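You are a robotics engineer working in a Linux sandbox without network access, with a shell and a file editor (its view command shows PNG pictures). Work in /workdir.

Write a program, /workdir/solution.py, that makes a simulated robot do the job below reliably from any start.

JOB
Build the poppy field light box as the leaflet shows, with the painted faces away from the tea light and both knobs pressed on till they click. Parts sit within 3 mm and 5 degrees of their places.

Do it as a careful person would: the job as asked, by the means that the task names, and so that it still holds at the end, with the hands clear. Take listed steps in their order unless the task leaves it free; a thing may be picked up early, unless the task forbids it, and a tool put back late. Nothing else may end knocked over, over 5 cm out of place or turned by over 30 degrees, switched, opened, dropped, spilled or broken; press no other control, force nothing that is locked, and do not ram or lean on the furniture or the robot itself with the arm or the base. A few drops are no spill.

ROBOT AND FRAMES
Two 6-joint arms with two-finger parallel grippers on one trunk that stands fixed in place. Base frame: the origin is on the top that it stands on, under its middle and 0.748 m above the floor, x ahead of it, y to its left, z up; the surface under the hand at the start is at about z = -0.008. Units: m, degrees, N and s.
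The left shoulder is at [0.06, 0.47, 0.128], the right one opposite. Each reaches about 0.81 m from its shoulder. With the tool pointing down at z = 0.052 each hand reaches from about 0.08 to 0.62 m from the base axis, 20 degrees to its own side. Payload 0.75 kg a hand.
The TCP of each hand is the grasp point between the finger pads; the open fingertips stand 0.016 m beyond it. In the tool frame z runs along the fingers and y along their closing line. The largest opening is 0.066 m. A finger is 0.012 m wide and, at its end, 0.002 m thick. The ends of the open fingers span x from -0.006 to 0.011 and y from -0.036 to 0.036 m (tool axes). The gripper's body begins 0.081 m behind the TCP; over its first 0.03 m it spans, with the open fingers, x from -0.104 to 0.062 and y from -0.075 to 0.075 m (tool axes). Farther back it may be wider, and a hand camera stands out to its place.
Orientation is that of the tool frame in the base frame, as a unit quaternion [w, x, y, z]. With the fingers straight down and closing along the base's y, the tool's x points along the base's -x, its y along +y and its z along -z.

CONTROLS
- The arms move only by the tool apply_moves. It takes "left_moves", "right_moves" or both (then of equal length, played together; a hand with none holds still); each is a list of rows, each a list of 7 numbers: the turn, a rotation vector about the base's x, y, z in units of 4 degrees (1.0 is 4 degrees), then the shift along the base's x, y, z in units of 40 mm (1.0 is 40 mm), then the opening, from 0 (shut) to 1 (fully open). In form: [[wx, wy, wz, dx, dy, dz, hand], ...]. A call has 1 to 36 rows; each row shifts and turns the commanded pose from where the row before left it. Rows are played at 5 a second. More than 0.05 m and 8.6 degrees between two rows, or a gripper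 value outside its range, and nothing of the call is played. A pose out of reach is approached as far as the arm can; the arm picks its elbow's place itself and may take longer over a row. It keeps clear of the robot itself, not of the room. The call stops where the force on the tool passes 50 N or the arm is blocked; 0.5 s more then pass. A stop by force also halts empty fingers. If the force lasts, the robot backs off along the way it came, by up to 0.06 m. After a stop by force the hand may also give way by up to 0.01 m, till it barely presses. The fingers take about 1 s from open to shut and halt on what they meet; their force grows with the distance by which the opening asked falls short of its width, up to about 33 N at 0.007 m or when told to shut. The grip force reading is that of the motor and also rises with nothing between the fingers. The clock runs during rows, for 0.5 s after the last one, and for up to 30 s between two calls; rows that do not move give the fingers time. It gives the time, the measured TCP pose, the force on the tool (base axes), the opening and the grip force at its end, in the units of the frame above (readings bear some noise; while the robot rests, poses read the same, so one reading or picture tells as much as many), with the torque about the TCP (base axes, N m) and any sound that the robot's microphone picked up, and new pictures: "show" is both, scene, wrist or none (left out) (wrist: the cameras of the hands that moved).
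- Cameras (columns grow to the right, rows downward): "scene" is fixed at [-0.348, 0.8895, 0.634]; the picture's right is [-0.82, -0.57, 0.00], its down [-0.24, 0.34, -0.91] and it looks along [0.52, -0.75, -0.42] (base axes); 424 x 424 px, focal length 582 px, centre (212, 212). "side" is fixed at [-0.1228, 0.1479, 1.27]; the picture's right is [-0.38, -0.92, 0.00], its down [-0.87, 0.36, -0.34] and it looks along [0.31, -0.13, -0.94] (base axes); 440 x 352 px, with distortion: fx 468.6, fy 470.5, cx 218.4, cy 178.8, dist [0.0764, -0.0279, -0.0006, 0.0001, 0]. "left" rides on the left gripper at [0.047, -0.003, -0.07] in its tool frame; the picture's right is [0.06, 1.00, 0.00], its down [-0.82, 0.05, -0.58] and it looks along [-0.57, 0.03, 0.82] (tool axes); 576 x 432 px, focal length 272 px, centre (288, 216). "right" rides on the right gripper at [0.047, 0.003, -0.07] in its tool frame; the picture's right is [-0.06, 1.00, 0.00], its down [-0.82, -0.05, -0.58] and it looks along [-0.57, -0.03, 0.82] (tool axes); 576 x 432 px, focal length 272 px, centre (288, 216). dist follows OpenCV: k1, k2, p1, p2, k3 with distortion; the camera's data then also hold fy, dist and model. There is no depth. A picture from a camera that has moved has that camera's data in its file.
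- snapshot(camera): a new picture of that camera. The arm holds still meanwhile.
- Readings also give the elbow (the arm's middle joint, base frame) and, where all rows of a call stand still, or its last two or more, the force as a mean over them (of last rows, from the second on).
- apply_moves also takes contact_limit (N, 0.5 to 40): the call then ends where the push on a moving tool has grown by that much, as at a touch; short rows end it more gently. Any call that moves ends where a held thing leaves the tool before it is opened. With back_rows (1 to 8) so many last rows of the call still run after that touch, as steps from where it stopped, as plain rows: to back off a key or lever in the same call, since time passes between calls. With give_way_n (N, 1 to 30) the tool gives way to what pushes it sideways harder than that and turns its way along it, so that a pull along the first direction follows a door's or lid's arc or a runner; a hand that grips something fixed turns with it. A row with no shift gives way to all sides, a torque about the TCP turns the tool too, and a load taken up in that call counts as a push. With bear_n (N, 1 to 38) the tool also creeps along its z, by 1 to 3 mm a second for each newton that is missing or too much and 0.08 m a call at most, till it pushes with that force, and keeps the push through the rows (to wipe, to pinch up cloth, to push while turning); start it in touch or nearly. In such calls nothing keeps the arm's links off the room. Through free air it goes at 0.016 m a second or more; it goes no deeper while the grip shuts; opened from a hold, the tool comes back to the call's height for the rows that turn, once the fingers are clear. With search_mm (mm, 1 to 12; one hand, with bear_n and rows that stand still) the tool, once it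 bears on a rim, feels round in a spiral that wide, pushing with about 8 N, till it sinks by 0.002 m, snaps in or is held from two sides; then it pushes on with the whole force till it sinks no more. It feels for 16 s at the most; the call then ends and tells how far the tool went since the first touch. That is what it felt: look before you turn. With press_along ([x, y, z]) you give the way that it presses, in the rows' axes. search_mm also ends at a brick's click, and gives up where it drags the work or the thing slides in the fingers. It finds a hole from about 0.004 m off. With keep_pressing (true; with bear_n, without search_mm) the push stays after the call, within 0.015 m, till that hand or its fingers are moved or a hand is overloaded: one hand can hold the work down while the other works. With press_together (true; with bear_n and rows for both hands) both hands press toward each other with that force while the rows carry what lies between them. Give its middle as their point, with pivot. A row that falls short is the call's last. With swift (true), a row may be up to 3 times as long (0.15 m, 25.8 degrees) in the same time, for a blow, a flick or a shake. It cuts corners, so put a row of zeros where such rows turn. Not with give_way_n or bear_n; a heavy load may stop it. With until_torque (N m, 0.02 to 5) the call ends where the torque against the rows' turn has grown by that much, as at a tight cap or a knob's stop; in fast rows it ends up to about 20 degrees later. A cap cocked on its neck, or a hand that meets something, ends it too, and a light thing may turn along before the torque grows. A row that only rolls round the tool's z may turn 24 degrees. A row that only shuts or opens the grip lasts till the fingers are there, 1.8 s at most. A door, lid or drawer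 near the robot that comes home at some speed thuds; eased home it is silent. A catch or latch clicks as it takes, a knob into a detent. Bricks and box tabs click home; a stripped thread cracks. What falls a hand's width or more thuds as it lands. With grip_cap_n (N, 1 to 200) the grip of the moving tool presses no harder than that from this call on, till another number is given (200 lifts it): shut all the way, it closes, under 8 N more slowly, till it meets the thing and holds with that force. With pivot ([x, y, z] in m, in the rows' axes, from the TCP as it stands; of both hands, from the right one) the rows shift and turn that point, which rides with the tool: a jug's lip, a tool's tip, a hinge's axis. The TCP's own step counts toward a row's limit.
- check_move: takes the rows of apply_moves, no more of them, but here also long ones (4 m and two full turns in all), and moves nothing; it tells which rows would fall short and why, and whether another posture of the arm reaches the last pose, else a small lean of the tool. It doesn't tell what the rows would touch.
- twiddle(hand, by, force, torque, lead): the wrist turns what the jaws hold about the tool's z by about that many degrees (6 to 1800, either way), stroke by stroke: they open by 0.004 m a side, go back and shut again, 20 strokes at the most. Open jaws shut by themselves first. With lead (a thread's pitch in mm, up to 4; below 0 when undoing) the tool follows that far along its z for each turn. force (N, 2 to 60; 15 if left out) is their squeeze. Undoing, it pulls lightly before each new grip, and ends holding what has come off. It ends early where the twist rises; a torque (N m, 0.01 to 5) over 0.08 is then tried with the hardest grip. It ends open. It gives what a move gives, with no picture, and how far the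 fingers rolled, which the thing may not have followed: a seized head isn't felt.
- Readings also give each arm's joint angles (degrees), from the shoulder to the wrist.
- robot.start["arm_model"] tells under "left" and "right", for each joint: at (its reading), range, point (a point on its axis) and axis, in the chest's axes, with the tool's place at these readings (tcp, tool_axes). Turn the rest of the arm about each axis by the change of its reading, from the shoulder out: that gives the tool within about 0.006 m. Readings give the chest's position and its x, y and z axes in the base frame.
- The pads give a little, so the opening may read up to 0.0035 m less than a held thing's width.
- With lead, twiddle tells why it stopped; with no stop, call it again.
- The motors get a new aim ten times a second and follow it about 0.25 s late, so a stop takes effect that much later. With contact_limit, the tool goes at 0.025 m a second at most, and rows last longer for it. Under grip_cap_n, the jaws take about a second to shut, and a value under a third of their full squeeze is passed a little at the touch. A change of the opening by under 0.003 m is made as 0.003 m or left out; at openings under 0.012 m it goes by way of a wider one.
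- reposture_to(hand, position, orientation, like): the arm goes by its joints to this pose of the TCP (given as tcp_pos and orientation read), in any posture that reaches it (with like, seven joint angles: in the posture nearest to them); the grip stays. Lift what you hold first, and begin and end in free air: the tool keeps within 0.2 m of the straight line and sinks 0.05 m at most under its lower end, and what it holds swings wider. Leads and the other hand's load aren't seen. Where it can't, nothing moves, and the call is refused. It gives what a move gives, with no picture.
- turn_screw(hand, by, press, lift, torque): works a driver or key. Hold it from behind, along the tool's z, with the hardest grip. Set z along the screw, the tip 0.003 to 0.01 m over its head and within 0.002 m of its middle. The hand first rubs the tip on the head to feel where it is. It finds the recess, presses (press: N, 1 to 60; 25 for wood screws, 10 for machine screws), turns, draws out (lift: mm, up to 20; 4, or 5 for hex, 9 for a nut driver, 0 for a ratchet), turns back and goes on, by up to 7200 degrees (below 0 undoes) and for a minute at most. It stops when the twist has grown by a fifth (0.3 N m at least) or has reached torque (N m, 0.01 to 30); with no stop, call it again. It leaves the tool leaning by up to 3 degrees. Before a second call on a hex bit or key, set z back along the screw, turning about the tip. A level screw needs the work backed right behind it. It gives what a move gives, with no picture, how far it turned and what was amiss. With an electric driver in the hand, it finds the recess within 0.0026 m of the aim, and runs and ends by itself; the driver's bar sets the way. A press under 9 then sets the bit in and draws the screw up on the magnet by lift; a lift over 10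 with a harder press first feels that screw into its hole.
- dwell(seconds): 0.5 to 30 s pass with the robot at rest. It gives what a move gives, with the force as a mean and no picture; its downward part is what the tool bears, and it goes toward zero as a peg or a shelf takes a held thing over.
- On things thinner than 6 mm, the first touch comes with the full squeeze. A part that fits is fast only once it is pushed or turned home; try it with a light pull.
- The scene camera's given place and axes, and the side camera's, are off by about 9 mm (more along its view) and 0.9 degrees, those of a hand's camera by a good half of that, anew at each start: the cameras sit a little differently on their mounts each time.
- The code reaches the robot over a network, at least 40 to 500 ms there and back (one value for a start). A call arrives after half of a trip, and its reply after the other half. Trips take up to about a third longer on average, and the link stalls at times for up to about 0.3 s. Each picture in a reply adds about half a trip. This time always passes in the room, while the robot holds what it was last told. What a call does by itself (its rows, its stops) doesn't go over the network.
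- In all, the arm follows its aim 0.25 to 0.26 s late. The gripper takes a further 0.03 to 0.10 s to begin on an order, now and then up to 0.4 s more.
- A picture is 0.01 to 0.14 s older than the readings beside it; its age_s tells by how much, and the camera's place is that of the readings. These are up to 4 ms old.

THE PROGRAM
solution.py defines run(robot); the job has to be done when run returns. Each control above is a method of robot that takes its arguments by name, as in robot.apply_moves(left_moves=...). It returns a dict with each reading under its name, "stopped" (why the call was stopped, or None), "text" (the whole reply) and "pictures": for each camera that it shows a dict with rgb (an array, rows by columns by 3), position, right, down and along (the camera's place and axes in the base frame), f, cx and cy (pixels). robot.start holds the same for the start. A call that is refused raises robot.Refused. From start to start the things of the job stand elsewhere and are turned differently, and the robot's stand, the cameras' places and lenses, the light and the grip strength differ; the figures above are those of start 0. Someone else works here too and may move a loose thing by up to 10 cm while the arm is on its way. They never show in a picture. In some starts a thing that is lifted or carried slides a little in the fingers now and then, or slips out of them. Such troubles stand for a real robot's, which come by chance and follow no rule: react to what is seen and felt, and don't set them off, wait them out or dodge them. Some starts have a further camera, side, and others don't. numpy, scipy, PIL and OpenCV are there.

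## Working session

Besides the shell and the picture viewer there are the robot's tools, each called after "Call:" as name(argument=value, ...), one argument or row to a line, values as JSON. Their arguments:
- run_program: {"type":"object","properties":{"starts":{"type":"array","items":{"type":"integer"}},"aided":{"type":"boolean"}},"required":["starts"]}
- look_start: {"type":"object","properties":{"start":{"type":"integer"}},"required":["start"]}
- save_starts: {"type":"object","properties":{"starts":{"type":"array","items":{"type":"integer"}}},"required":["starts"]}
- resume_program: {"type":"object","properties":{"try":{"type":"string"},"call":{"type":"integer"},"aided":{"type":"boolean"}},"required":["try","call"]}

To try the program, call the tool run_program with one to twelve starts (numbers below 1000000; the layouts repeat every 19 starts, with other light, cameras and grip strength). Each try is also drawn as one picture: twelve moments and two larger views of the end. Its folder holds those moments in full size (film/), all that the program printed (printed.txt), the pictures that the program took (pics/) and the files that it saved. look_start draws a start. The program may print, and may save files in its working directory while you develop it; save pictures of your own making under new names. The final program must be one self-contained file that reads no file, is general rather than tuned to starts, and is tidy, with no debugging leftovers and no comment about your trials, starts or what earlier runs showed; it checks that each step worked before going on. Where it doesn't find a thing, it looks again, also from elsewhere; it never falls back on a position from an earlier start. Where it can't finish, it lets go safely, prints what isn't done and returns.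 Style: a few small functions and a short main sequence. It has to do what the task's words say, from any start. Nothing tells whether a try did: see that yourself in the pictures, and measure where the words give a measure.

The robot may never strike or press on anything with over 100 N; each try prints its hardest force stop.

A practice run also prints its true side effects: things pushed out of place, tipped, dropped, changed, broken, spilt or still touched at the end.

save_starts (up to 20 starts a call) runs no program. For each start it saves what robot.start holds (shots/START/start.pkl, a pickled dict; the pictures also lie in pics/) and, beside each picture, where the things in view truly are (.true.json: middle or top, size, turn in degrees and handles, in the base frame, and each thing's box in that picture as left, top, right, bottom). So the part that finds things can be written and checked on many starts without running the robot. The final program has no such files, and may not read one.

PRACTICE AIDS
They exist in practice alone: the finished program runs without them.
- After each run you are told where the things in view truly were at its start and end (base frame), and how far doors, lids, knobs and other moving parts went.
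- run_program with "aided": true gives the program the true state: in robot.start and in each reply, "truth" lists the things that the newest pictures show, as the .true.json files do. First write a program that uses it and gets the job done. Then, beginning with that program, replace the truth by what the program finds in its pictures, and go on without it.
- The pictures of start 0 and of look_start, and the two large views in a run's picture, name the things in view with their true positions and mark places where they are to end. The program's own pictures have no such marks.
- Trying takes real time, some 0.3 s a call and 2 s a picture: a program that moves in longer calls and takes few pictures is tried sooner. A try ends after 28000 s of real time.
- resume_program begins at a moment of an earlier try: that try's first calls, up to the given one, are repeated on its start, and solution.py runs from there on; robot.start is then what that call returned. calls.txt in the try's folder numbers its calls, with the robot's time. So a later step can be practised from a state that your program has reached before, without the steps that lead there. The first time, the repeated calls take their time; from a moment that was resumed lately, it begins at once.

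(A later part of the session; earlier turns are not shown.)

```bash
cd /workdir; cat src/e_motion.py src/f_survey.py
```

```text
# ---------------------------------------------------------------- motion

ROOM = np.array([block((-900, 1500), (-1500, 1500), (-500, 0)), block((-400, 40), (-45, 45), (0, 900)),
                 block((-400, 58), (-58, 58), (0, 75)), block((-900, 1500), (-1500, -553), (0, 1500)),
                 block((-900, 1500), (553, 1500), (0, 1500)), block((130, 600), (400, 600), (0, 55)),
                 block((130, 600), (-600, -400), (0, 55))])
CRUISE = 150


def clearance(arm, q, opening, without=(), laden=True, alone=False):
    """The least gap between the arm, in each of the postures q, and everything else."""
    scene, other = arm.scene, arm.other()
    centres, radii = arm.balls(q, opening, laden)
    solids = np.concatenate([scene.solids([arm.load, other.load, *without]), ROOM @ inv(scene.table.pose()), *scene.unseen])
    low, high = centres.reshape(-1, 3).min(0), centres.reshape(-1, 3).max(0)
    nearest = (solids[..., :3] * np.where(solids[..., :3] > 0, low, high)).sum(-1) + solids[..., 3]
    gaps = (distance(centres, solids[nearest.max(1) <= max(80, nearest.max(1).min())]) - radii).min(-1)
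    if alone:
        return gaps
    far_centres, far_radii = other.balls(np.array([other.q, *other.claims]), other.grip)
    far_centres, far_radii = far_centres.reshape(-1, 3), np.tile(far_radii, len(far_centres))
    apart = (cdist(centres.reshape(-1, 3), far_centres) - far_radii).min(1).reshape(centres.shape[:-1])
    return np.minimum(gaps, (apart - radii).min(-1) - 8)


def strain(q):
    """A cost that grows towards the joints' limits, and is infinite beyond them."""
    slack = np.minimum(q - LOWEST, HIGHEST - q)
    cost = (np.maximum(0, 1 - slack / (10, 10, 25, 25, 25, 20)) ** 2).sum(-1) * 2
    return np.where((slack >= 0).all(-1), cost, np.inf)


def route(arm, goal, opening):
    """Postures that lead to the goal clear of everything: two trees grown towards each other, then cut short."""
    ends = np.array([arm.q, goal])
    margin = min(11, clearance(arm, ends, opening).min() - 1.5)
    weights = np.array([1, 1, 0.8, 0.5, 0.5, 0.3])

    def free(a, b):
        return clearance(arm, np.linspace(a, b, int(norm((a - b) * weights) / 1.5) + 2), opening).min() > margin

    trees = [[ends[0]]], [[ends[1]]]
    way = list(ends) if free(*ends) else None
    for attempt in range(0 if way else 700):
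        middle = ends[0] + RNG.uniform(-0.1, 1.1) * (ends[1] - ends[0])
        via = np.clip(middle + RNG.standard_normal(6) * min(30, 6 + attempt / 6) / weights ** 0.5, LOWEST, HIGHEST)
        if clearance(arm, via[None], opening)[0] > margin:
            branches = [min(tree, key=lambda branch: norm((branch[-1] - via) * weights)) for tree in trees]
            reached = [free(branch[-1], via) for branch in branches]
            if all(reached):
                way = branches[0] + [via] + branches[1][::-1]
                break
            for tree, branch in itertools.compress(zip(trees, branches), reached):
                tree.append(branch + [via])
    if way is None:
        raise Trouble(f'no free way for the {arm.side} arm')
    for _ in range(20 * (len(way) > 2)):
        i, j = np.sort(RNG.choice(len(way) - 1, 2, replace=False))
        a, b = [way[k] + RNG.random() * (way[k + 1] - way[k]) for k in (i, j)]
        if free(a, b):
            way = way[:i + 1] + [a, b] + way[j + 1:]
    return np.array(way)


def eased(count):
    return (1 - np.cos(np.linspace(0, np.pi, int(count) + 2)[1:])) / 2


def travel(arm, goal, grip=None):
    way = route(arm, goal, arm.opening if grip is None else max(grip, arm.opening))
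    marks = np.r_[0, np.cumsum(norm(np.diff(way, axis=0) / (2.6, 2.6, 3, 5, 4.5, 5.5), axis=1) + 1e-6)]
    at = eased(marks[-1] * (1.25 if arm.load else 1) + 1) * marks[-1]
    arm.follow(np.stack([np.interp(at, marks, angles) for angles in way.T], 1), grip)


def glide(arm, tool, step=12, grip=None, free=True):
    """Moves the tool along a straight line."""
    start = arm.tool.pose()
    twist = twist_of(inv(start) @ tool)
    shares = eased(max(norm(twist[3:]) / step, np.degrees(norm(twist[:3])) / 3))
    path = arm.solve(start @ pose_of(np.outer(shares, twist)))
    if not (path[:, 2] > LOWEST[2] - 9).all() or abs(np.diff([arm.q, *path], axis=0)).max() > 25:
        raise Trouble(f'out of the {arm.side} arm\'s reach')
    return arm.follow(path, grip, free)


def settle(arm, tool, points, tolerance, rounds=7):
    """Trims the joints till these points of the tool frame are in place, above all sideways. Returns the miss."""
    scale = np.tile((1, 1, 0.25), len(points))
    for attempt in range(rounds + 1):
        now = carry(arm.tool.pose(), points)
        miss = (carry(tool, points) - now) * (1, 1, 0.25)
        if norm(miss, axis=1).max() < tolerance or attempt == rounds:
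            return norm(miss, axis=1).max()
        screws = arm.screws(arm.q + arm.local)
        rows = np.vstack([np.cross(screws[:3].T, point).T + screws[3:] for point in now]) * scale[:, None]
        rows = np.vstack([rows, screws[:3] * 35])
        wanted = np.r_[miss.ravel(), Rotation.from_matrix((tool @ inv(arm.tool.pose()))[:3, :3]).as_rotvec() * 35]
        choices = []
        for used in itertools.product((0, 1), repeat=6):
            step = np.linalg.lstsq(rows * used, wanted, rcond=None)[0]
            choices.append((norm(rows @ step - wanted) ** 2 + (norm(rows * used, axis=0) ** 2).sum() * 0.05 ** 2, step))
        arm.follow([arm.q + min(choices, key=lambda choice: choice[0])[1]])


def rise(arm, height):
    """Raises the tool straight up by that much, or as far as the arm reaches with ease."""
    tools = np.array([shift(z=z) for z in np.linspace(0, max(height, 0), 21)]) @ arm.tool.pose()
    fine = np.isfinite(strain(arm.solve(tools)))
    fine[:3] = True
    glide(arm, tools[np.cumprod(fine).sum() - 1])


def park(arm):
    rest = arm.solve(shift(280, 300 * arm.sign, 270) @ turn(Z, -35 * arm.sign) @ DOWN)
    if abs(rest - arm.q).max() > 6:
        travel(arm, rest, 66)


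def look(arm, target, merit, distances=(190, 300), elevations=(15, 85), count=40, shoot=True):
    """Takes a picture of the target from the place, among many tried, that has the highest merit."""
    bearing, elevation, away, high, flip = RNG.uniform((0, elevations[0], distances[0], -3, 0),
                                                       (360, elevations[1], distances[1], 22, 1.3), (900, 5)).T
    cameras = shift(*target) @ turn(Z, bearing) @ turn(Y, 90 + elevation) @ turn(Z, np.where(flip < 1, 90, -90))
    cameras[:, :3, 3] -= cameras[:, :3, 2] * away[:, None]
    options = arm.solve(cameras @ turn(X, -high) @ inv(arm.camera.local))
    options = options[strain(options) < 1.2][:400]
    if len(options):
        options = options[clearance(arm, options, 66) > 15][:count]
    blank, here, merits = View(arm, arm.robot.start['pictures'][arm.side]), (arm.q, arm.opening), []
    for arm.q in options:
        arm.opening = 66
        merits.append(merit(blank) - norm(arm.q - here[0]) / 400)
    arm.q, arm.opening = here
    for best in np.argsort(merits)[::-1][:3]:
        try:
            travel(arm, options[best], 66)
            return snap(arm) if shoot else None
        except Trouble:
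            continue
    raise Trouble(f'no place for the {arm.side} camera')


# ---------------------------------------------------------------- finding things

PAINTS = {'blue': (35, 70, 135), 'purple': (65, 45, 105), 'yellow': (150, 115, 35), 'red': (130, 40, 50),
          'green': (35, 80, 45)}
PALE = 150, 130, 100
FLAT = spread((0, 0, 0.25), (0.4, 0.4, 0))


class Kit(Scene):
    """The robot and the things of the job."""

    def __init__(self, robot):
        super().__init__()
        self.left, self.right = Arm(self, robot, 'left'), Arm(self, robot, 'right')
        self.base, self.tray = Body(self, 'base', BASE), Body(self, 'parts board', TRAY)
        self.rack, self.leaflet = Body(self, 'panel rack', FULL_RACK), Body(self, 'leaflet', LEAFLET)
        self.light, self.roof = Body(self, 'tea light', LIGHT), Body(self, 'roof', ROOF)
        self.panels = [Body(self, 'panel', PANEL) for _ in SLOTS]
        self.walls = [Body(self, 'side wall', WALL) for _ in range(2)]
        self.knobs = [Body(self, 'knob', KNOB) for _ in range(2)]

    def ground(self, point):
        """The height of the table, or of the parts board's floor, under a point."""
        over = self.tray.known and (abs(carry(inv(self.tray.local), np.array([point]))[0, :2]) < (113, 128)).all()
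        return FLOOR if over else 0


def guesses_for(kit, body, spots, reach):
    """The ways in which a thing may stand or lie around these spots."""
    yaws = {BASE: range(0, 360, 20), LEAFLET: [-90], TRAY: [-100, -80], FULL_RACK: [-100, -80],
            LIGHT: [0], KNOB: [0]}.get(body.shape, range(0, 180, 20))
    rests = [turn(Z, yaw) for yaw in yaws]
    if body.shape is KNOB:
        rests += [turn(Z, yaw) @ shift(-12, 0, 8) @ turn(Y, 83.2) for yaw in range(0, 360, 30)]
    small = body.shape.skin is not None
    return [(kit.table, shift(x, y, kit.ground((x, y, 0)) * small) @ rest,
             spread((0, 0, 9), (reach, reach, 0), inv(rest) @ shift(z=rest[2, 3])))
            for x, y in spots for rest in rests]


def spot(kit, body, view, spots, reach):
    """Searches one picture for a thing, and sets it down on what lies under it."""
    if not locate(body, [view], guesses_for(kit, body, spots, reach)):
        return False
    if body.shape.skin is not None:
        middle = carry(body.local, body.shape.middle[None])[0]
        lift = kit.ground(middle) - round(carry(body.local, body.shape.skin)[:, 2].min() / FLOOR) * FLOOR
        if lift:
            body.known = False
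            return locate(body, [view], [(kit.table, shift(z=lift) @ body.local, spread((0, 0, 3), (5, 5, 0), inv(body.local)))])
    return True


def track(kit, views, bodies):
    """Refits those of the bodies that the pictures show well. Returns the ones that were not in their place."""
    shown = [body for body in bodies if body.known and sum(len(view.edges_of(body)) for view in views) > 30]
    return [body for body in shown if not locate(body, views)]


def find(kit, arm, bodies, centre, size, looks=4):
    """Looks over a region, from a new side each time, till all these things are found."""
    spots = grid(*[(c - s / 2, c + s / 2) for c, s in zip(centre, size)], (0, 0), 110)[:, :2]
    cover = grid(*[(c - s / 2 - 50, c + s / 2 + 50) for c, s in zip(centre, size)], (10, 10), 25)
    fresh = np.ones(len(cover))
    for _ in range(looks):
        view = look(arm, (*centre, 20), lambda view: 12 * fresh @ view.sees(cover) / fresh.sum(), (260, 380), (45, 85))
        fresh[view.sees(cover)] *= 0.4
        track(kit, [view], [kit.base, kit.tray, kit.rack])
        for body in bodies:
            if not body.known:
                spot(kit, body, view, spots, 35)
        if all(body.known for body in bodies):
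            return True
    return False


def study(kit, arm, bodies, **where):
    """One more picture, from where it tells most about these things and about the arm itself."""
    target = carry(bodies[0].pose(), bodies[0].shape.middle[None])[0]
    view = look(arm, target, lambda view: information(view, bodies), **where)
    return view, track(kit, [view], bodies)


def name_panels(kit):
    """Tells the panels apart by the paint on their top bars, and turns each one's -y to its painted face."""
    bars = {side: np.array([(x, 2.2 * side, 95.5) for x in range(-50, 51, 5)]) for side in (-1, 1)}
    references = chroma(np.array([*PAINTS.values(), PALE]))
    seen = {(panel, side): [] for panel in kit.panels for side in bars}
    costs = np.full((5, 2, 5), 9.0)

    def shown(view, panel, side):
        points = carry(panel.pose(), bars[side])
        return points[view.sees(points) & (unit(view.camera.pose()[:3, 3] - points) @ panel.pose()[:3, 1] * side > 0.3)]

    def merit(view):
        return sum(min(len(shown(view, *face)), 12) / 6 for face, colours in seen.items()
                   if len(colours) < 8 and costs[kit.panels.index(face[0])].min() > 1) + sum(
            len(shown(view, panel, -1)) for panel in kit.panels) / 100

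    for _ in range(5):
        view = look(kit.left, kit.rack.pose()[:3, 3] + (0, 0, 80), merit, (190, 290), (25, 65))
        track(kit, [view], [kit.rack, *kit.panels, kit.base])
        for (panel, side), colours in seen.items():
            x, y = np.round(view.pixels(carry(inv(view.camera.pose()), shown(view, panel, side)))).astype(int).T
            colours += list(view.rgb[y, x])
            if len(colours) > 4:
                misses = norm(references - np.median(chroma(np.array(colours)), 0), axis=1)
                costs[kit.panels.index(panel), int(side > 0)] = 9 if misses.argmin() == 5 else misses[:5]
        rows, paints = linear_sum_assignment(costs.min(1))
        if costs.min(1)[rows, paints].max() < 1:
            for panel, paint, cost in zip(kit.panels, paints, costs):
                panel.name = list(PAINTS)[paint] + ' panel'
                panel.hang(kit.rack, panel.local @ turn(Z, 180 * cost[:, paint].argmin()), spread(0.3, 0.3))
            kit.panels = [kit.panels[i] for i in np.argsort(paints)]
            return
    raise Trouble('the panels could not be told apart')


def chroma(colours):
    logs = np.log(colours + 15.0)
    return logs - logs.mean(1, keepdims=True)


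def survey(kit):
    """Finds everything, calibrating both arms on the way."""
    kit.unseen = [[block((60, 520), (-420, 420), (0, 135)), block((400, 700), (-300, 300), (0, 270))]]
    for arm in kit.arms:
        arm.anchor(arm.solve(shift(*np.clip(arm.tool.pose()[:3, 3], (0, -400, 260), (320, 400, 400))) @ DOWN))
        park(arm)
    for arm, body, centre, size in ((kit.right, kit.base, (240, 0), (110, 0)), (kit.right, kit.leaflet, (430, 0), (0, 0)),
                                    (kit.right, kit.tray, (290, -240), (100, 0)), (kit.left, kit.rack, (280, 220), (100, 0))):
        park(arm.other())
        if not find(kit, arm, [body], centre, size):
            raise Trouble(f'the {body.name} was not found')
        for _ in range(2):
            study(kit, arm, [body, kit.base] if body is not kit.base else [body])
    kit.rack.shape = RACK
    for panel, y in zip(kit.panels, SLOTS):
        panel.hang(kit.rack, shift(0, y, FLOOR), spread(0.3, 0.3))
        panel.known = True
    study(kit, kit.left, [kit.base])
    name_panels(kit)
    park(kit.left)
    find(kit, kit.right, [kit.roof, *kit.walls, kit.light, *kit.knobs], kit.tray.local[:2, 3], (110, 110), 3)
    kit.unseen = []
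    park(kit.right)
```

```bash
cd /workdir; cat src/g_job.py src/z_main.py; cat dev/wrap.py dev/build.sh dev/sol_wrap.py
```

```text
# ---------------------------------------------------------------- handling

class Handling:
    """How a kind of part is held and fitted."""

    def __init__(self, width, height, depth, entry, sides=(0, 180), offsets=(0,), turns_freely=True, force=200,
                 drop=0.3, tolerance=0.4):
        self.width, self.entry, self.drop, self.tolerance = width, entry, drop, tolerance
        self.sides, self.turns_freely, self.force = np.array(sides), turns_freely, force
        ways = list(itertools.product(offsets, range(-70, 71, 10)))
        self.grasps = turn(Z, self.sides)[:, None] @ np.array(
            [shift(x, 0, height) @ turn(Y, tilt) @ DOWN @ shift(z=depth - TIP) for x, tilt in ways])
        self.costs = np.array([(x / 40) ** 2 for x, _ in ways])
        self.pinch = shift(z=TIP - depth)


ROUND = range(0, 360, 20)
HANDLING = {
    LIGHT: Handling(38, 14, 5, 6, ROUND, force=6, drop=0, tolerance=0.5),
    PANEL: Handling(4, 95, 11, 12, offsets=(0, -20, 20, -40, 40), turns_freely=False, tolerance=0.25),
    WALL: Handling(14, 84.5, 5.5, ROD_TOP - DECK, offsets=(-10, 10, -30, 30), drop=7.5),
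    ROOF: Handling(16, 17, 6, ROD_TOP - WALL_TOP, offsets=(0, -15, 15)),
    KNOB: Handling(20, 16.5, 5.5, ROD_TOP - ROOF_TOP, ROUND, drop=5),
}
BACK, SLACK = shift(z=-55), 16


def holds(arm, part, pose, lift, slack):
    """The cost of each grasp of the part at this pose, with room to back off and to lift; infinite if it fails."""
    how = HANDLING[part.shape]
    tools = pose @ how.grasps
    postures = arm.solve(np.array([tools, shift(z=lift) @ tools, tools @ BACK]))
    tilt = np.degrees(np.arccos(-tools[..., 2, 2].clip(-1, 1)))
    costs = strain(postures[:2]).sum(0) + strain(postures[2]) / 4 + (tilt / 35) ** 2 + how.costs
    costs += np.where(np.isfinite(strain(arm.solve(shift(z=max(lift, CRUISE - pose[2, 3])) @ tools))), 0, 1)
    costs[abs(tools[..., 2, 1]) > 0.2] = np.inf
    able = np.isfinite(costs)
    if able.any():
        gaps = clearance(arm, postures[:, able], how.width + slack, [part], laden=False, alone=True).min(0)
        costs[able] += np.where(gaps > -0.5, np.exp(-gaps / 2) if part.shape is not WALL else np.exp(-gaps / 2) / 4, np.inf)
    return costs


def pickings(arm, part, pose):
    return holds(arm, part, pose, 30, SLACK)


def best_way(part, starts, ends):
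    """The cheapest grasp that suits both poses: its cost, the grasp, and the part's turn at the end."""
    how = HANDLING[part.shape]
    costs = starts + (ends.min(0) if how.turns_freely else ends)
    side, way = np.unravel_index(costs.argmin(), costs.shape)
    end_side = ends[:, way].argmin() if how.turns_freely else side
    return costs[side, way], how.grasps[side, way], turn(Z, how.sides[end_side] - how.sides[side])


def free_spots(kit, part):
    """Places where the part can stand on its own, clear of everything."""
    solids = np.concatenate([kit.solids([part]), ROOM[1:] @ inv(kit.table.pose())])
    spots = [shift(x, y, kit.ground((x, y, 0))) @ turn(Z, yaw) for x, y, _ in grid((100, 420), (-330, 110), (0, 0), 20)
             for yaw in ((0,) if part.shape is KNOB else (0, 45, 90, 135))]
    spots = [(kit.table, pose) for pose in spots]
    if part.shape is KNOB:
        spots += [(kit.roof, shift(x, y, 7)) for x in (-50, 0, 50) for y in (-35, 35)]
    foot = part.shape.skin[part.shape.skin[:, 2] < 20] * (1.1, 1.1, 0) + (0, 0, 0.1)
    foot = np.vstack([foot, foot * (1.25, 1.25, 1) + (0, 0, 1)])
    return [(parent, pose) for parent, pose in spots
            if distance(carry(parent.pose() @ pose, foot), solids).min() > 0
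            and distance(carry(parent.pose() @ pose @ shift(z=16), part.shape.skin), solids).min() > 14]


def plan(kit, part, seat):
    """Chooses the hand, the grasp and the next place: the seat, or a free spot from which the seat is reached."""
    how = HANDLING[part.shape]
    goal = kit.base.pose() @ seat
    starts = {arm: pickings(arm, part, part.pose()) for arm in kit.arms}
    ends = {arm: holds(arm, part, shift(z=how.drop + 3) @ goal, how.entry - how.drop + 8, 6) for arm in kit.arms}
    options = []
    for arm in kit.arms:
        cost, grasp, spin = best_way(part, starts[arm], ends[arm])
        options.append((cost, arm, grasp, kit.base, seat @ spin))
    if min(option[0] for option in options) > 5 and part.shape in (WALL, KNOB):
        spots = free_spots(kit, part)
        ease = [sum(strain(arm.solve(parent.pose() @ pose @ how.grasps)).min().clip(0, 9) for arm in kit.arms
                    if np.isfinite(starts[arm].min()) or np.isfinite(ends[arm].min())) + RNG.random() * 2
                for parent, pose in spots]
        for parent, pose in [spots[i] for i in np.argsort(ease)[:25]]:
            there = {arm: pickings(arm, part, parent.pose() @ pose) for arm in kit.arms}
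            onward = min(best_way(part, there[arm], ends[arm])[0] for arm in kit.arms)
            for arm in kit.arms:
                cost, grasp, spin = best_way(part, starts[arm], there[arm])
                options.append((cost + onward + 2, arm, grasp, parent, pose @ spin))
    cost, *choice = min(options, key=lambda option: option[0])
    if not np.isfinite(cost):
        raise Trouble(f'no way to take the {part.name} to its place')
    return choice


def sliding(part, degrees, mm):
    """The uncertainty of a held part: the pads leave it free to shift and turn between them."""
    pinch = inv(part.local) @ HANDLING[part.shape].pinch
    return spread((0.12 + degrees / 20, degrees, 0.08), (mm, 0.05, mm), pinch)


def search(kit, part):
    """Finds a part that is not where it was last seen."""
    centre = part.pose()[:2, 3] if part.parent else kit.tray.local[:2, 3]
    part.known = False
    arm = kit.left if centre[1] > 60 else kit.right
    park(arm.other())
    if not (find(kit, arm, [part], centre, (110, 110), 3) or find(kit, kit.right, [part], (280, -200), (220, 220), 4)):
        raise Trouble(f'the {part.name} was not found')


def pick(kit, arm, part, grasp):
    how = HANDLING[part.shape]
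    park(arm.other())
    travel(arm, arm.solve(part.pose() @ grasp @ BACK), min(66, how.width + SLACK + 10))
    part.loosen(spread((0.2, 0.2, 1.5), (1.5, 1.5, 0.1)) if part.shape is not KNOB else
                spread((0, 0, 4), (1.5, 1.5, 0), inv(part.pose()) @ shift(*part.pose()[:3, 3])))
    if not locate(part, [snap(arm)]):
        search(kit, part)
        raise Trouble(f'the {part.name} had moved')
    tool = part.pose() @ grasp
    glide(arm, tool @ shift(z=-22), grip=how.width + SLACK)
    settle(arm, tool @ shift(z=-22), how.pinch[None, :3, 3], 1.5, 2)
    glide(arm, tool, 7)
    settle(arm, tool, how.pinch[None, :3, 3], 0.6, 3)
    arm.squeeze(0, grip_cap_n=how.force)
    if not -4.5 < arm.opening - how.width < 2.5 or arm.opening < 0.8:
        let_go(arm, part)
        raise Trouble(f'the {part.name} was missed')
    held = inv(grasp)
    held[[X, Z], 3] = part.pose_in(arm.tool)[[X, Z], 3]
    part.hang(arm.tool, held, spread((1, 2, 0.6), (1.5, 0.6, 1.5), inv(held) @ how.pinch))
    arm.load = part
    glide(arm, shift(z=16) @ arm.tool.pose(), 4)
    rise(arm, CRUISE - part.pose()[2, 3])


def let_go(arm, part):
    arm.squeeze(HANDLING[part.shape].width + 7)
    arm.load = None
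    glide(arm, arm.tool.pose() @ shift(z=-25), 6)
    glide(arm, arm.tool.pose() @ shift(z=-30))


def watch(kit, arm, part, place, heights):
    """Brings the other hand's camera to where it best sees the held part on its way down to the place."""
    postures = arm.solve(np.array([shift(z=z) @ place for z in heights]) @ inv(part.local))
    here, saved = arm.q, kit.save()
    part.loosen(sliding(part, 3, 3))
    kit.base.loosen(FLAT)

    def merit(view):
        total = 0
        for arm.q in postures[[0, -1]]:
            total += information(view, [part, kit.base]) / 2
        arm.q = here
        return total

    arm.claims = list(postures)
    try:
        look(arm.other(), carry(place, np.array([(0, 0, heights[-1] / 2 + 15)]))[0], merit, (170, 300), (8, 50), shoot=False)
    finally:
        arm.claims = []
        kit.restore(saved)


def measure(kit, arm, part, own=True):
    """Updates the poses of the held part and of the base."""
    views = [snap(each) for each in (arm.other(), arm)[:1 + own]]
    saved = kit.save()
    for degrees, mm in (2.5, 2), (10, 6):
        part.loosen(sliding(part, degrees, mm))
        if locate(part, views, need=0.6):
            break
    else:
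        kit.restore(saved)
        raise Trouble(f'the {part.name} is not seen in the hand')
    for scale in 1, 100:
        kit.base.loosen(FLAT * scale)
        if locate(kit.base, views, need=0.6):
            return
    raise Trouble('the base is not where it was')


def offset(part, place):
    """How far the part is from the place: the largest sideways miss of its skin, and its height."""
    pose = inv(place) @ part.pose()
    if part.shape in (LIGHT, KNOB):
        pose = pose @ turn(Z, -heading(pose))
    misses = carry(pose, part.shape.skin) - part.shape.skin
    return norm(misses[:, :2], axis=1).max(), misses[:, 2].max()


def lower(kit, arm, part, parent, seat, height, tolerance=None, step=8):
    """Brings the held part to that height over its seat. Returns by how much it stays higher."""
    tool = shift(z=height) @ parent.pose() @ seat @ inv(part.local)
    glide(arm, tool, step, free=tolerance is not None)
    if tolerance:
        settle(arm, tool, feet(part), tolerance)
    return part.pose()[2, 3] - (parent.pose() @ seat)[2, 3] - height


def feet(part):
    reach = part.shape.skin[:, 0].max() * (part.shape not in (LIGHT, KNOB))
    return carry(part.local, np.array([(-reach, 0, 0), (reach, 0, 0)]))


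def fit(kit, arm, part, parent, seat):
    """Lowers the held part into its seat on the base, or onto a free spot, and lets go."""
    how, seating = HANDLING[part.shape], parent is kit.base
    entry, drop = (how.entry, how.drop) if seating else (3, 0.3)
    place = parent.pose() @ seat
    heights = np.linspace(entry + 8, max(entry + 20, CRUISE - place[2, 3]), 12)
    top = heights[np.isfinite(strain(arm.solve(np.array([shift(z=z) @ place for z in heights]) @ inv(part.local))))].max(initial=entry + 8)
    travel(arm, arm.solve(shift(z=top) @ place @ inv(part.local)))
    watch(kit, arm, part, place, np.linspace(drop, top, 6))
    measure(kit, arm, part, own=False)
    for attempt in range(4):
        lower(kit, arm, part, parent, seat, entry + 5, 1)
        measure(kit, arm, part)
        lower(kit, arm, part, parent, seat, entry + 2.5, how.tolerance)
        stuck = lower(kit, arm, part, parent, seat, max(drop, entry - 5), step=3) > 2.5
        if not stuck and entry > 40:
            for height in np.linspace(entry - 20, drop + 8, 4):
                lower(kit, arm, part, parent, seat, height, 0.8)
            measure(kit, arm, part, own=False)
            lower(kit, arm, part, parent, seat, drop + 5, how.tolerance)
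        if not stuck:
            lower(kit, arm, part, parent, seat, drop, step=4)
            measure(kit, arm, part, own=False)
            aside, above = offset(part, parent.pose() @ seat)
            if aside < 3.5 and above < drop + 3:
                break
        glide(arm, shift(z=entry + 6 - (part.pose()[2, 3] - place[2, 3])) @ arm.tool.pose(), 6)
    else:
        raise Trouble(f'the {part.name} does not go in')
    part.hang(parent, seat, spread(0.7, (0.7, 0.7, 2)))
    let_go(arm, part)


def install(kit, part, seat):
    for attempt in range(6):
        try:
            if not part.known:
                search(kit, part)
            arm, grasp, parent, place = plan(kit, part, seat)
            pick(kit, arm, part, grasp)
            fit(kit, arm, part, parent, place)
            locate(part, [snap(arm.other())])
            park(arm)
            if parent is kit.base:
                return
        except Trouble:
            if any(arm.load for arm in kit.arms):
                raise
    raise Trouble(f'the {part.name} is not in its place')


def steps(kit):
    yield kit.light, shift(0, 54, 10)
    for k, panel in enumerate(kit.panels):
        yield panel, shift(0, ROD_Y + 40 - 20 * k, DECK - 12)
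    sides = sorted((-ROD_X, ROD_X), key=lambda x: -(kit.base.pose() @ (x, ROD_Y, 0, 1))[1])
    for wall, x in zip(sorted(kit.walls, key=lambda wall: -wall.local[1, 3]), sides):
        yield wall, shift(x, ROD_Y, DECK) @ turn(Z, 90)
    yield kit.roof, shift(0, ROD_Y, WALL_TOP)
    for knob, x in zip(kit.knobs, sides):
        yield knob, shift(x, ROD_Y, ROOF_TOP)


def run(robot):
    kit = Kit(robot)
    survey(kit)
"""dev wrapper: logs calls and the state at each picture"""
import sys,time,pickle,traceback,importlib,os
sys.path.insert(0,'/workdir/dev')
import numpy as np, prog, dbg
from prog import *
T0=time.time(); C0=time.process_time()
class Log:
    def __init__(s,robot): s._r=robot; s.start=robot.start; s.Refused=robot.Refused; s.n=0; s.clock=0; s.pics=0
    def __getattr__(s,name):
        if name.startswith('_'): raise AttributeError(name)
        f=getattr(s._r,name)
        def g(**kw):
            o=f(**kw); s.n+=1; s.clock=o.get('clock',s.clock); s.pics+=name=='snapshot'
            extra=[l for l in o['text'].split('\n') if l and not l.startswith(('left','right','clock','chest','hardest','stops so'))] if name!='snapshot' else []
            if extra: out('   !',s.n,extra)
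            CALLS.append((s.n,name,kw,{k:v for k,v in o.items() if k!='pictures'})); return o
        return g
CALLS=[]; R=None; F=None; EV=[0]
def out(*a,show=False):
    print(*a,file=F,flush=True)
    if show: print(*a)
class Pk(pickle.Pickler):
    def persistent_id(s,o):
        if isinstance(o,Log): return 'robot'
        if isinstance(o,Shape): return next(k for k,v in vars(prog).items() if v is o)
class Un(pickle.Unpickler):
    robot=None
    def persistent_load(s,k): return s.robot if k=='robot' else getattr(prog,k)
def dump(fn,o):
    with open(fn,'wb') as f: Pk(f).dump(o)
def load(fn,robot=None):
    u=Un(open(fn,'rb')); u.robot=robot; return u.load()
prog.View.__getstate__=lambda s:{**s.__dict__,'cache':{},'rgb':s.rgb.astype(np.uint8)}
prog.View.__setstate__=lambda s,d:s.__dict__.update(d,rgb=np.float32(d['rgb']))
def hook(name,after=None,before=None):
    f=getattr(prog,name)
    def g(*a,**k):
        x=before(*a,**k) if before else None
        r=f(*a,**k)
        if after: after(r,x,*a,**k)
        return r
    setattr(prog,name,g)
def b_locate(body,views,guesses=None,*a,**k):
    EV[0]+=1; dump(f'ev{EV[0]:03d}.pkl',(body,views,guesses,a,k)); return time.process_time()
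def a_locate(r,t,body,views,guesses=None,*a,**k):
    out(f'  ev{EV[0]:03d} c{R.n}','+'.join(v.arm.side[0] for v in views),'G%d'%len(guesses) if guesses else '','ok ' if r else 'BAD',dbg.say(body,body.parent),'on',body.parent and body.parent.name,'n',[len(v.edges_of(body)) for v in views],f'{time.process_time()-t:.1f}s')
def setup(robot):
    global R,F
    R=Log(robot); F=open('dev.txt','w')
    hook('locate',a_locate,b_locate)
    hook('settle',lambda r,n,*a,**k: out(f'  settle {r:.2f} in {R.n-n}'),lambda *a,**k:R.n)
    hook('travel',lambda r,x,arm,goal,*a,**k: out(f'  travel c{R.n}',arm.side,arm.q.round(0),'err',(arm.q-goal).round(1)))
    ini=Trouble.__init__
    Trouble.__init__=lambda s,m:(out('  TROUBLE',R.n,m),ini(s,m))[0]
    return R
def finish():
    pickle.dump(CALLS,open('calls.pkl','wb')); out(f'calls {R.n} pics {R.pics} sim {R.clock:.0f} real {time.time()-T0:.0f} cpu {time.process_time()-C0:.0f}',show=True)
def truth_of(body):
    key={'base':'grooved','tea light':'tea light','roof':'roof','side wall':'side wall','knob':'knob','blue panel':'blue sky','purple panel':'purple hill','yellow panel':'wheat','red panel':'poppy p','green panel':'grass'}.get(body.name)
    ts=[t for t in (CALLS[-1][3].get('truth') or []) if key and key in t['name']] if CALLS else []
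    if not ts: return None
    c=carry(body.pose(),body.shape.middle[None])[0]
    return min(ts,key=lambda t:norm(np.array(t['centre'])*1000-c))
def main(robot):
    import json
    cfg=json.load(open('/workdir/dev/cfg.json'))
    R=setup(robot)
    hook('lower',lambda r,x,kit,arm,part,parent,seat,height,*a,**k: out(f' lower c{R.n} h{height:.1f} stays {r:.1f} rel',(inv(seat)@part.pose_in(parent))[:3,3].round(1),np.degrees(twist_of(inv(seat)@part.pose_in(parent))[:3]).round(1)))
    def pl(r,x,kit,part,seat):
        arm,g,par,p=r[:4]; out(f'PLAN c{R.n}',part.name,arm.side,'tilt %.0f/%.0f'%tuple(np.degrees(np.arccos(-.99999*(q@g)[2,2])) for q in (part.pose(),par.pose()@p)),par.name,p[:3,3].round())
    hook('plan',pl)
    def me(r,x,kit,arm,part,*a,**k):
        out(f' measure c{R.n} in base',part.pose_in(kit.base)[:3,3].round(1),'in tool',part.local[:3,3].round(1))
    hook('measure',me)
    sq=Arm.squeeze
    def squeeze(s,grip,**k):
        r=sq(s,grip,**k); out(f' squeeze c{R.n} {grip} -> {s.opening:.1f} F',r[s.side+'_finger_force']); return r
    Arm.squeeze=squeeze
    try:
        if cfg.get('state'):
            kit,done,start=load(cfg['state'],R); R.start=start; R.n=int(cfg['state'].split('state')[-1][:-4])
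        else:
            kit=Kit(R); done=0
            prog.survey(kit)
            for b in kit.things(): out(dbg.say(b))
            for a in kit.arms: out(a.local,a.sag,a.play)
        todo=list(steps(kit))
        for i in range(done,cfg.get('upto',99)):
            dump(f'state{R.n}.pkl',(kit,i,R.start))
            if i>=len(todo): break
            out(f'STEP {i} c{R.n}',todo[i][0].name)
            prog.install(kit,*todo[i])
        out('END')
    except Exception: out(traceback.format_exc()); print(traceback.format_exc()[-300:])
    finish()
#!/bin/bash
cd /workdir/src && cat [a-z]_*.py > /workdir/dev/prog.py
import sys; sys.path.insert(0,'/workdir/dev')
import wrap
def run(robot): wrap.main(robot)
```

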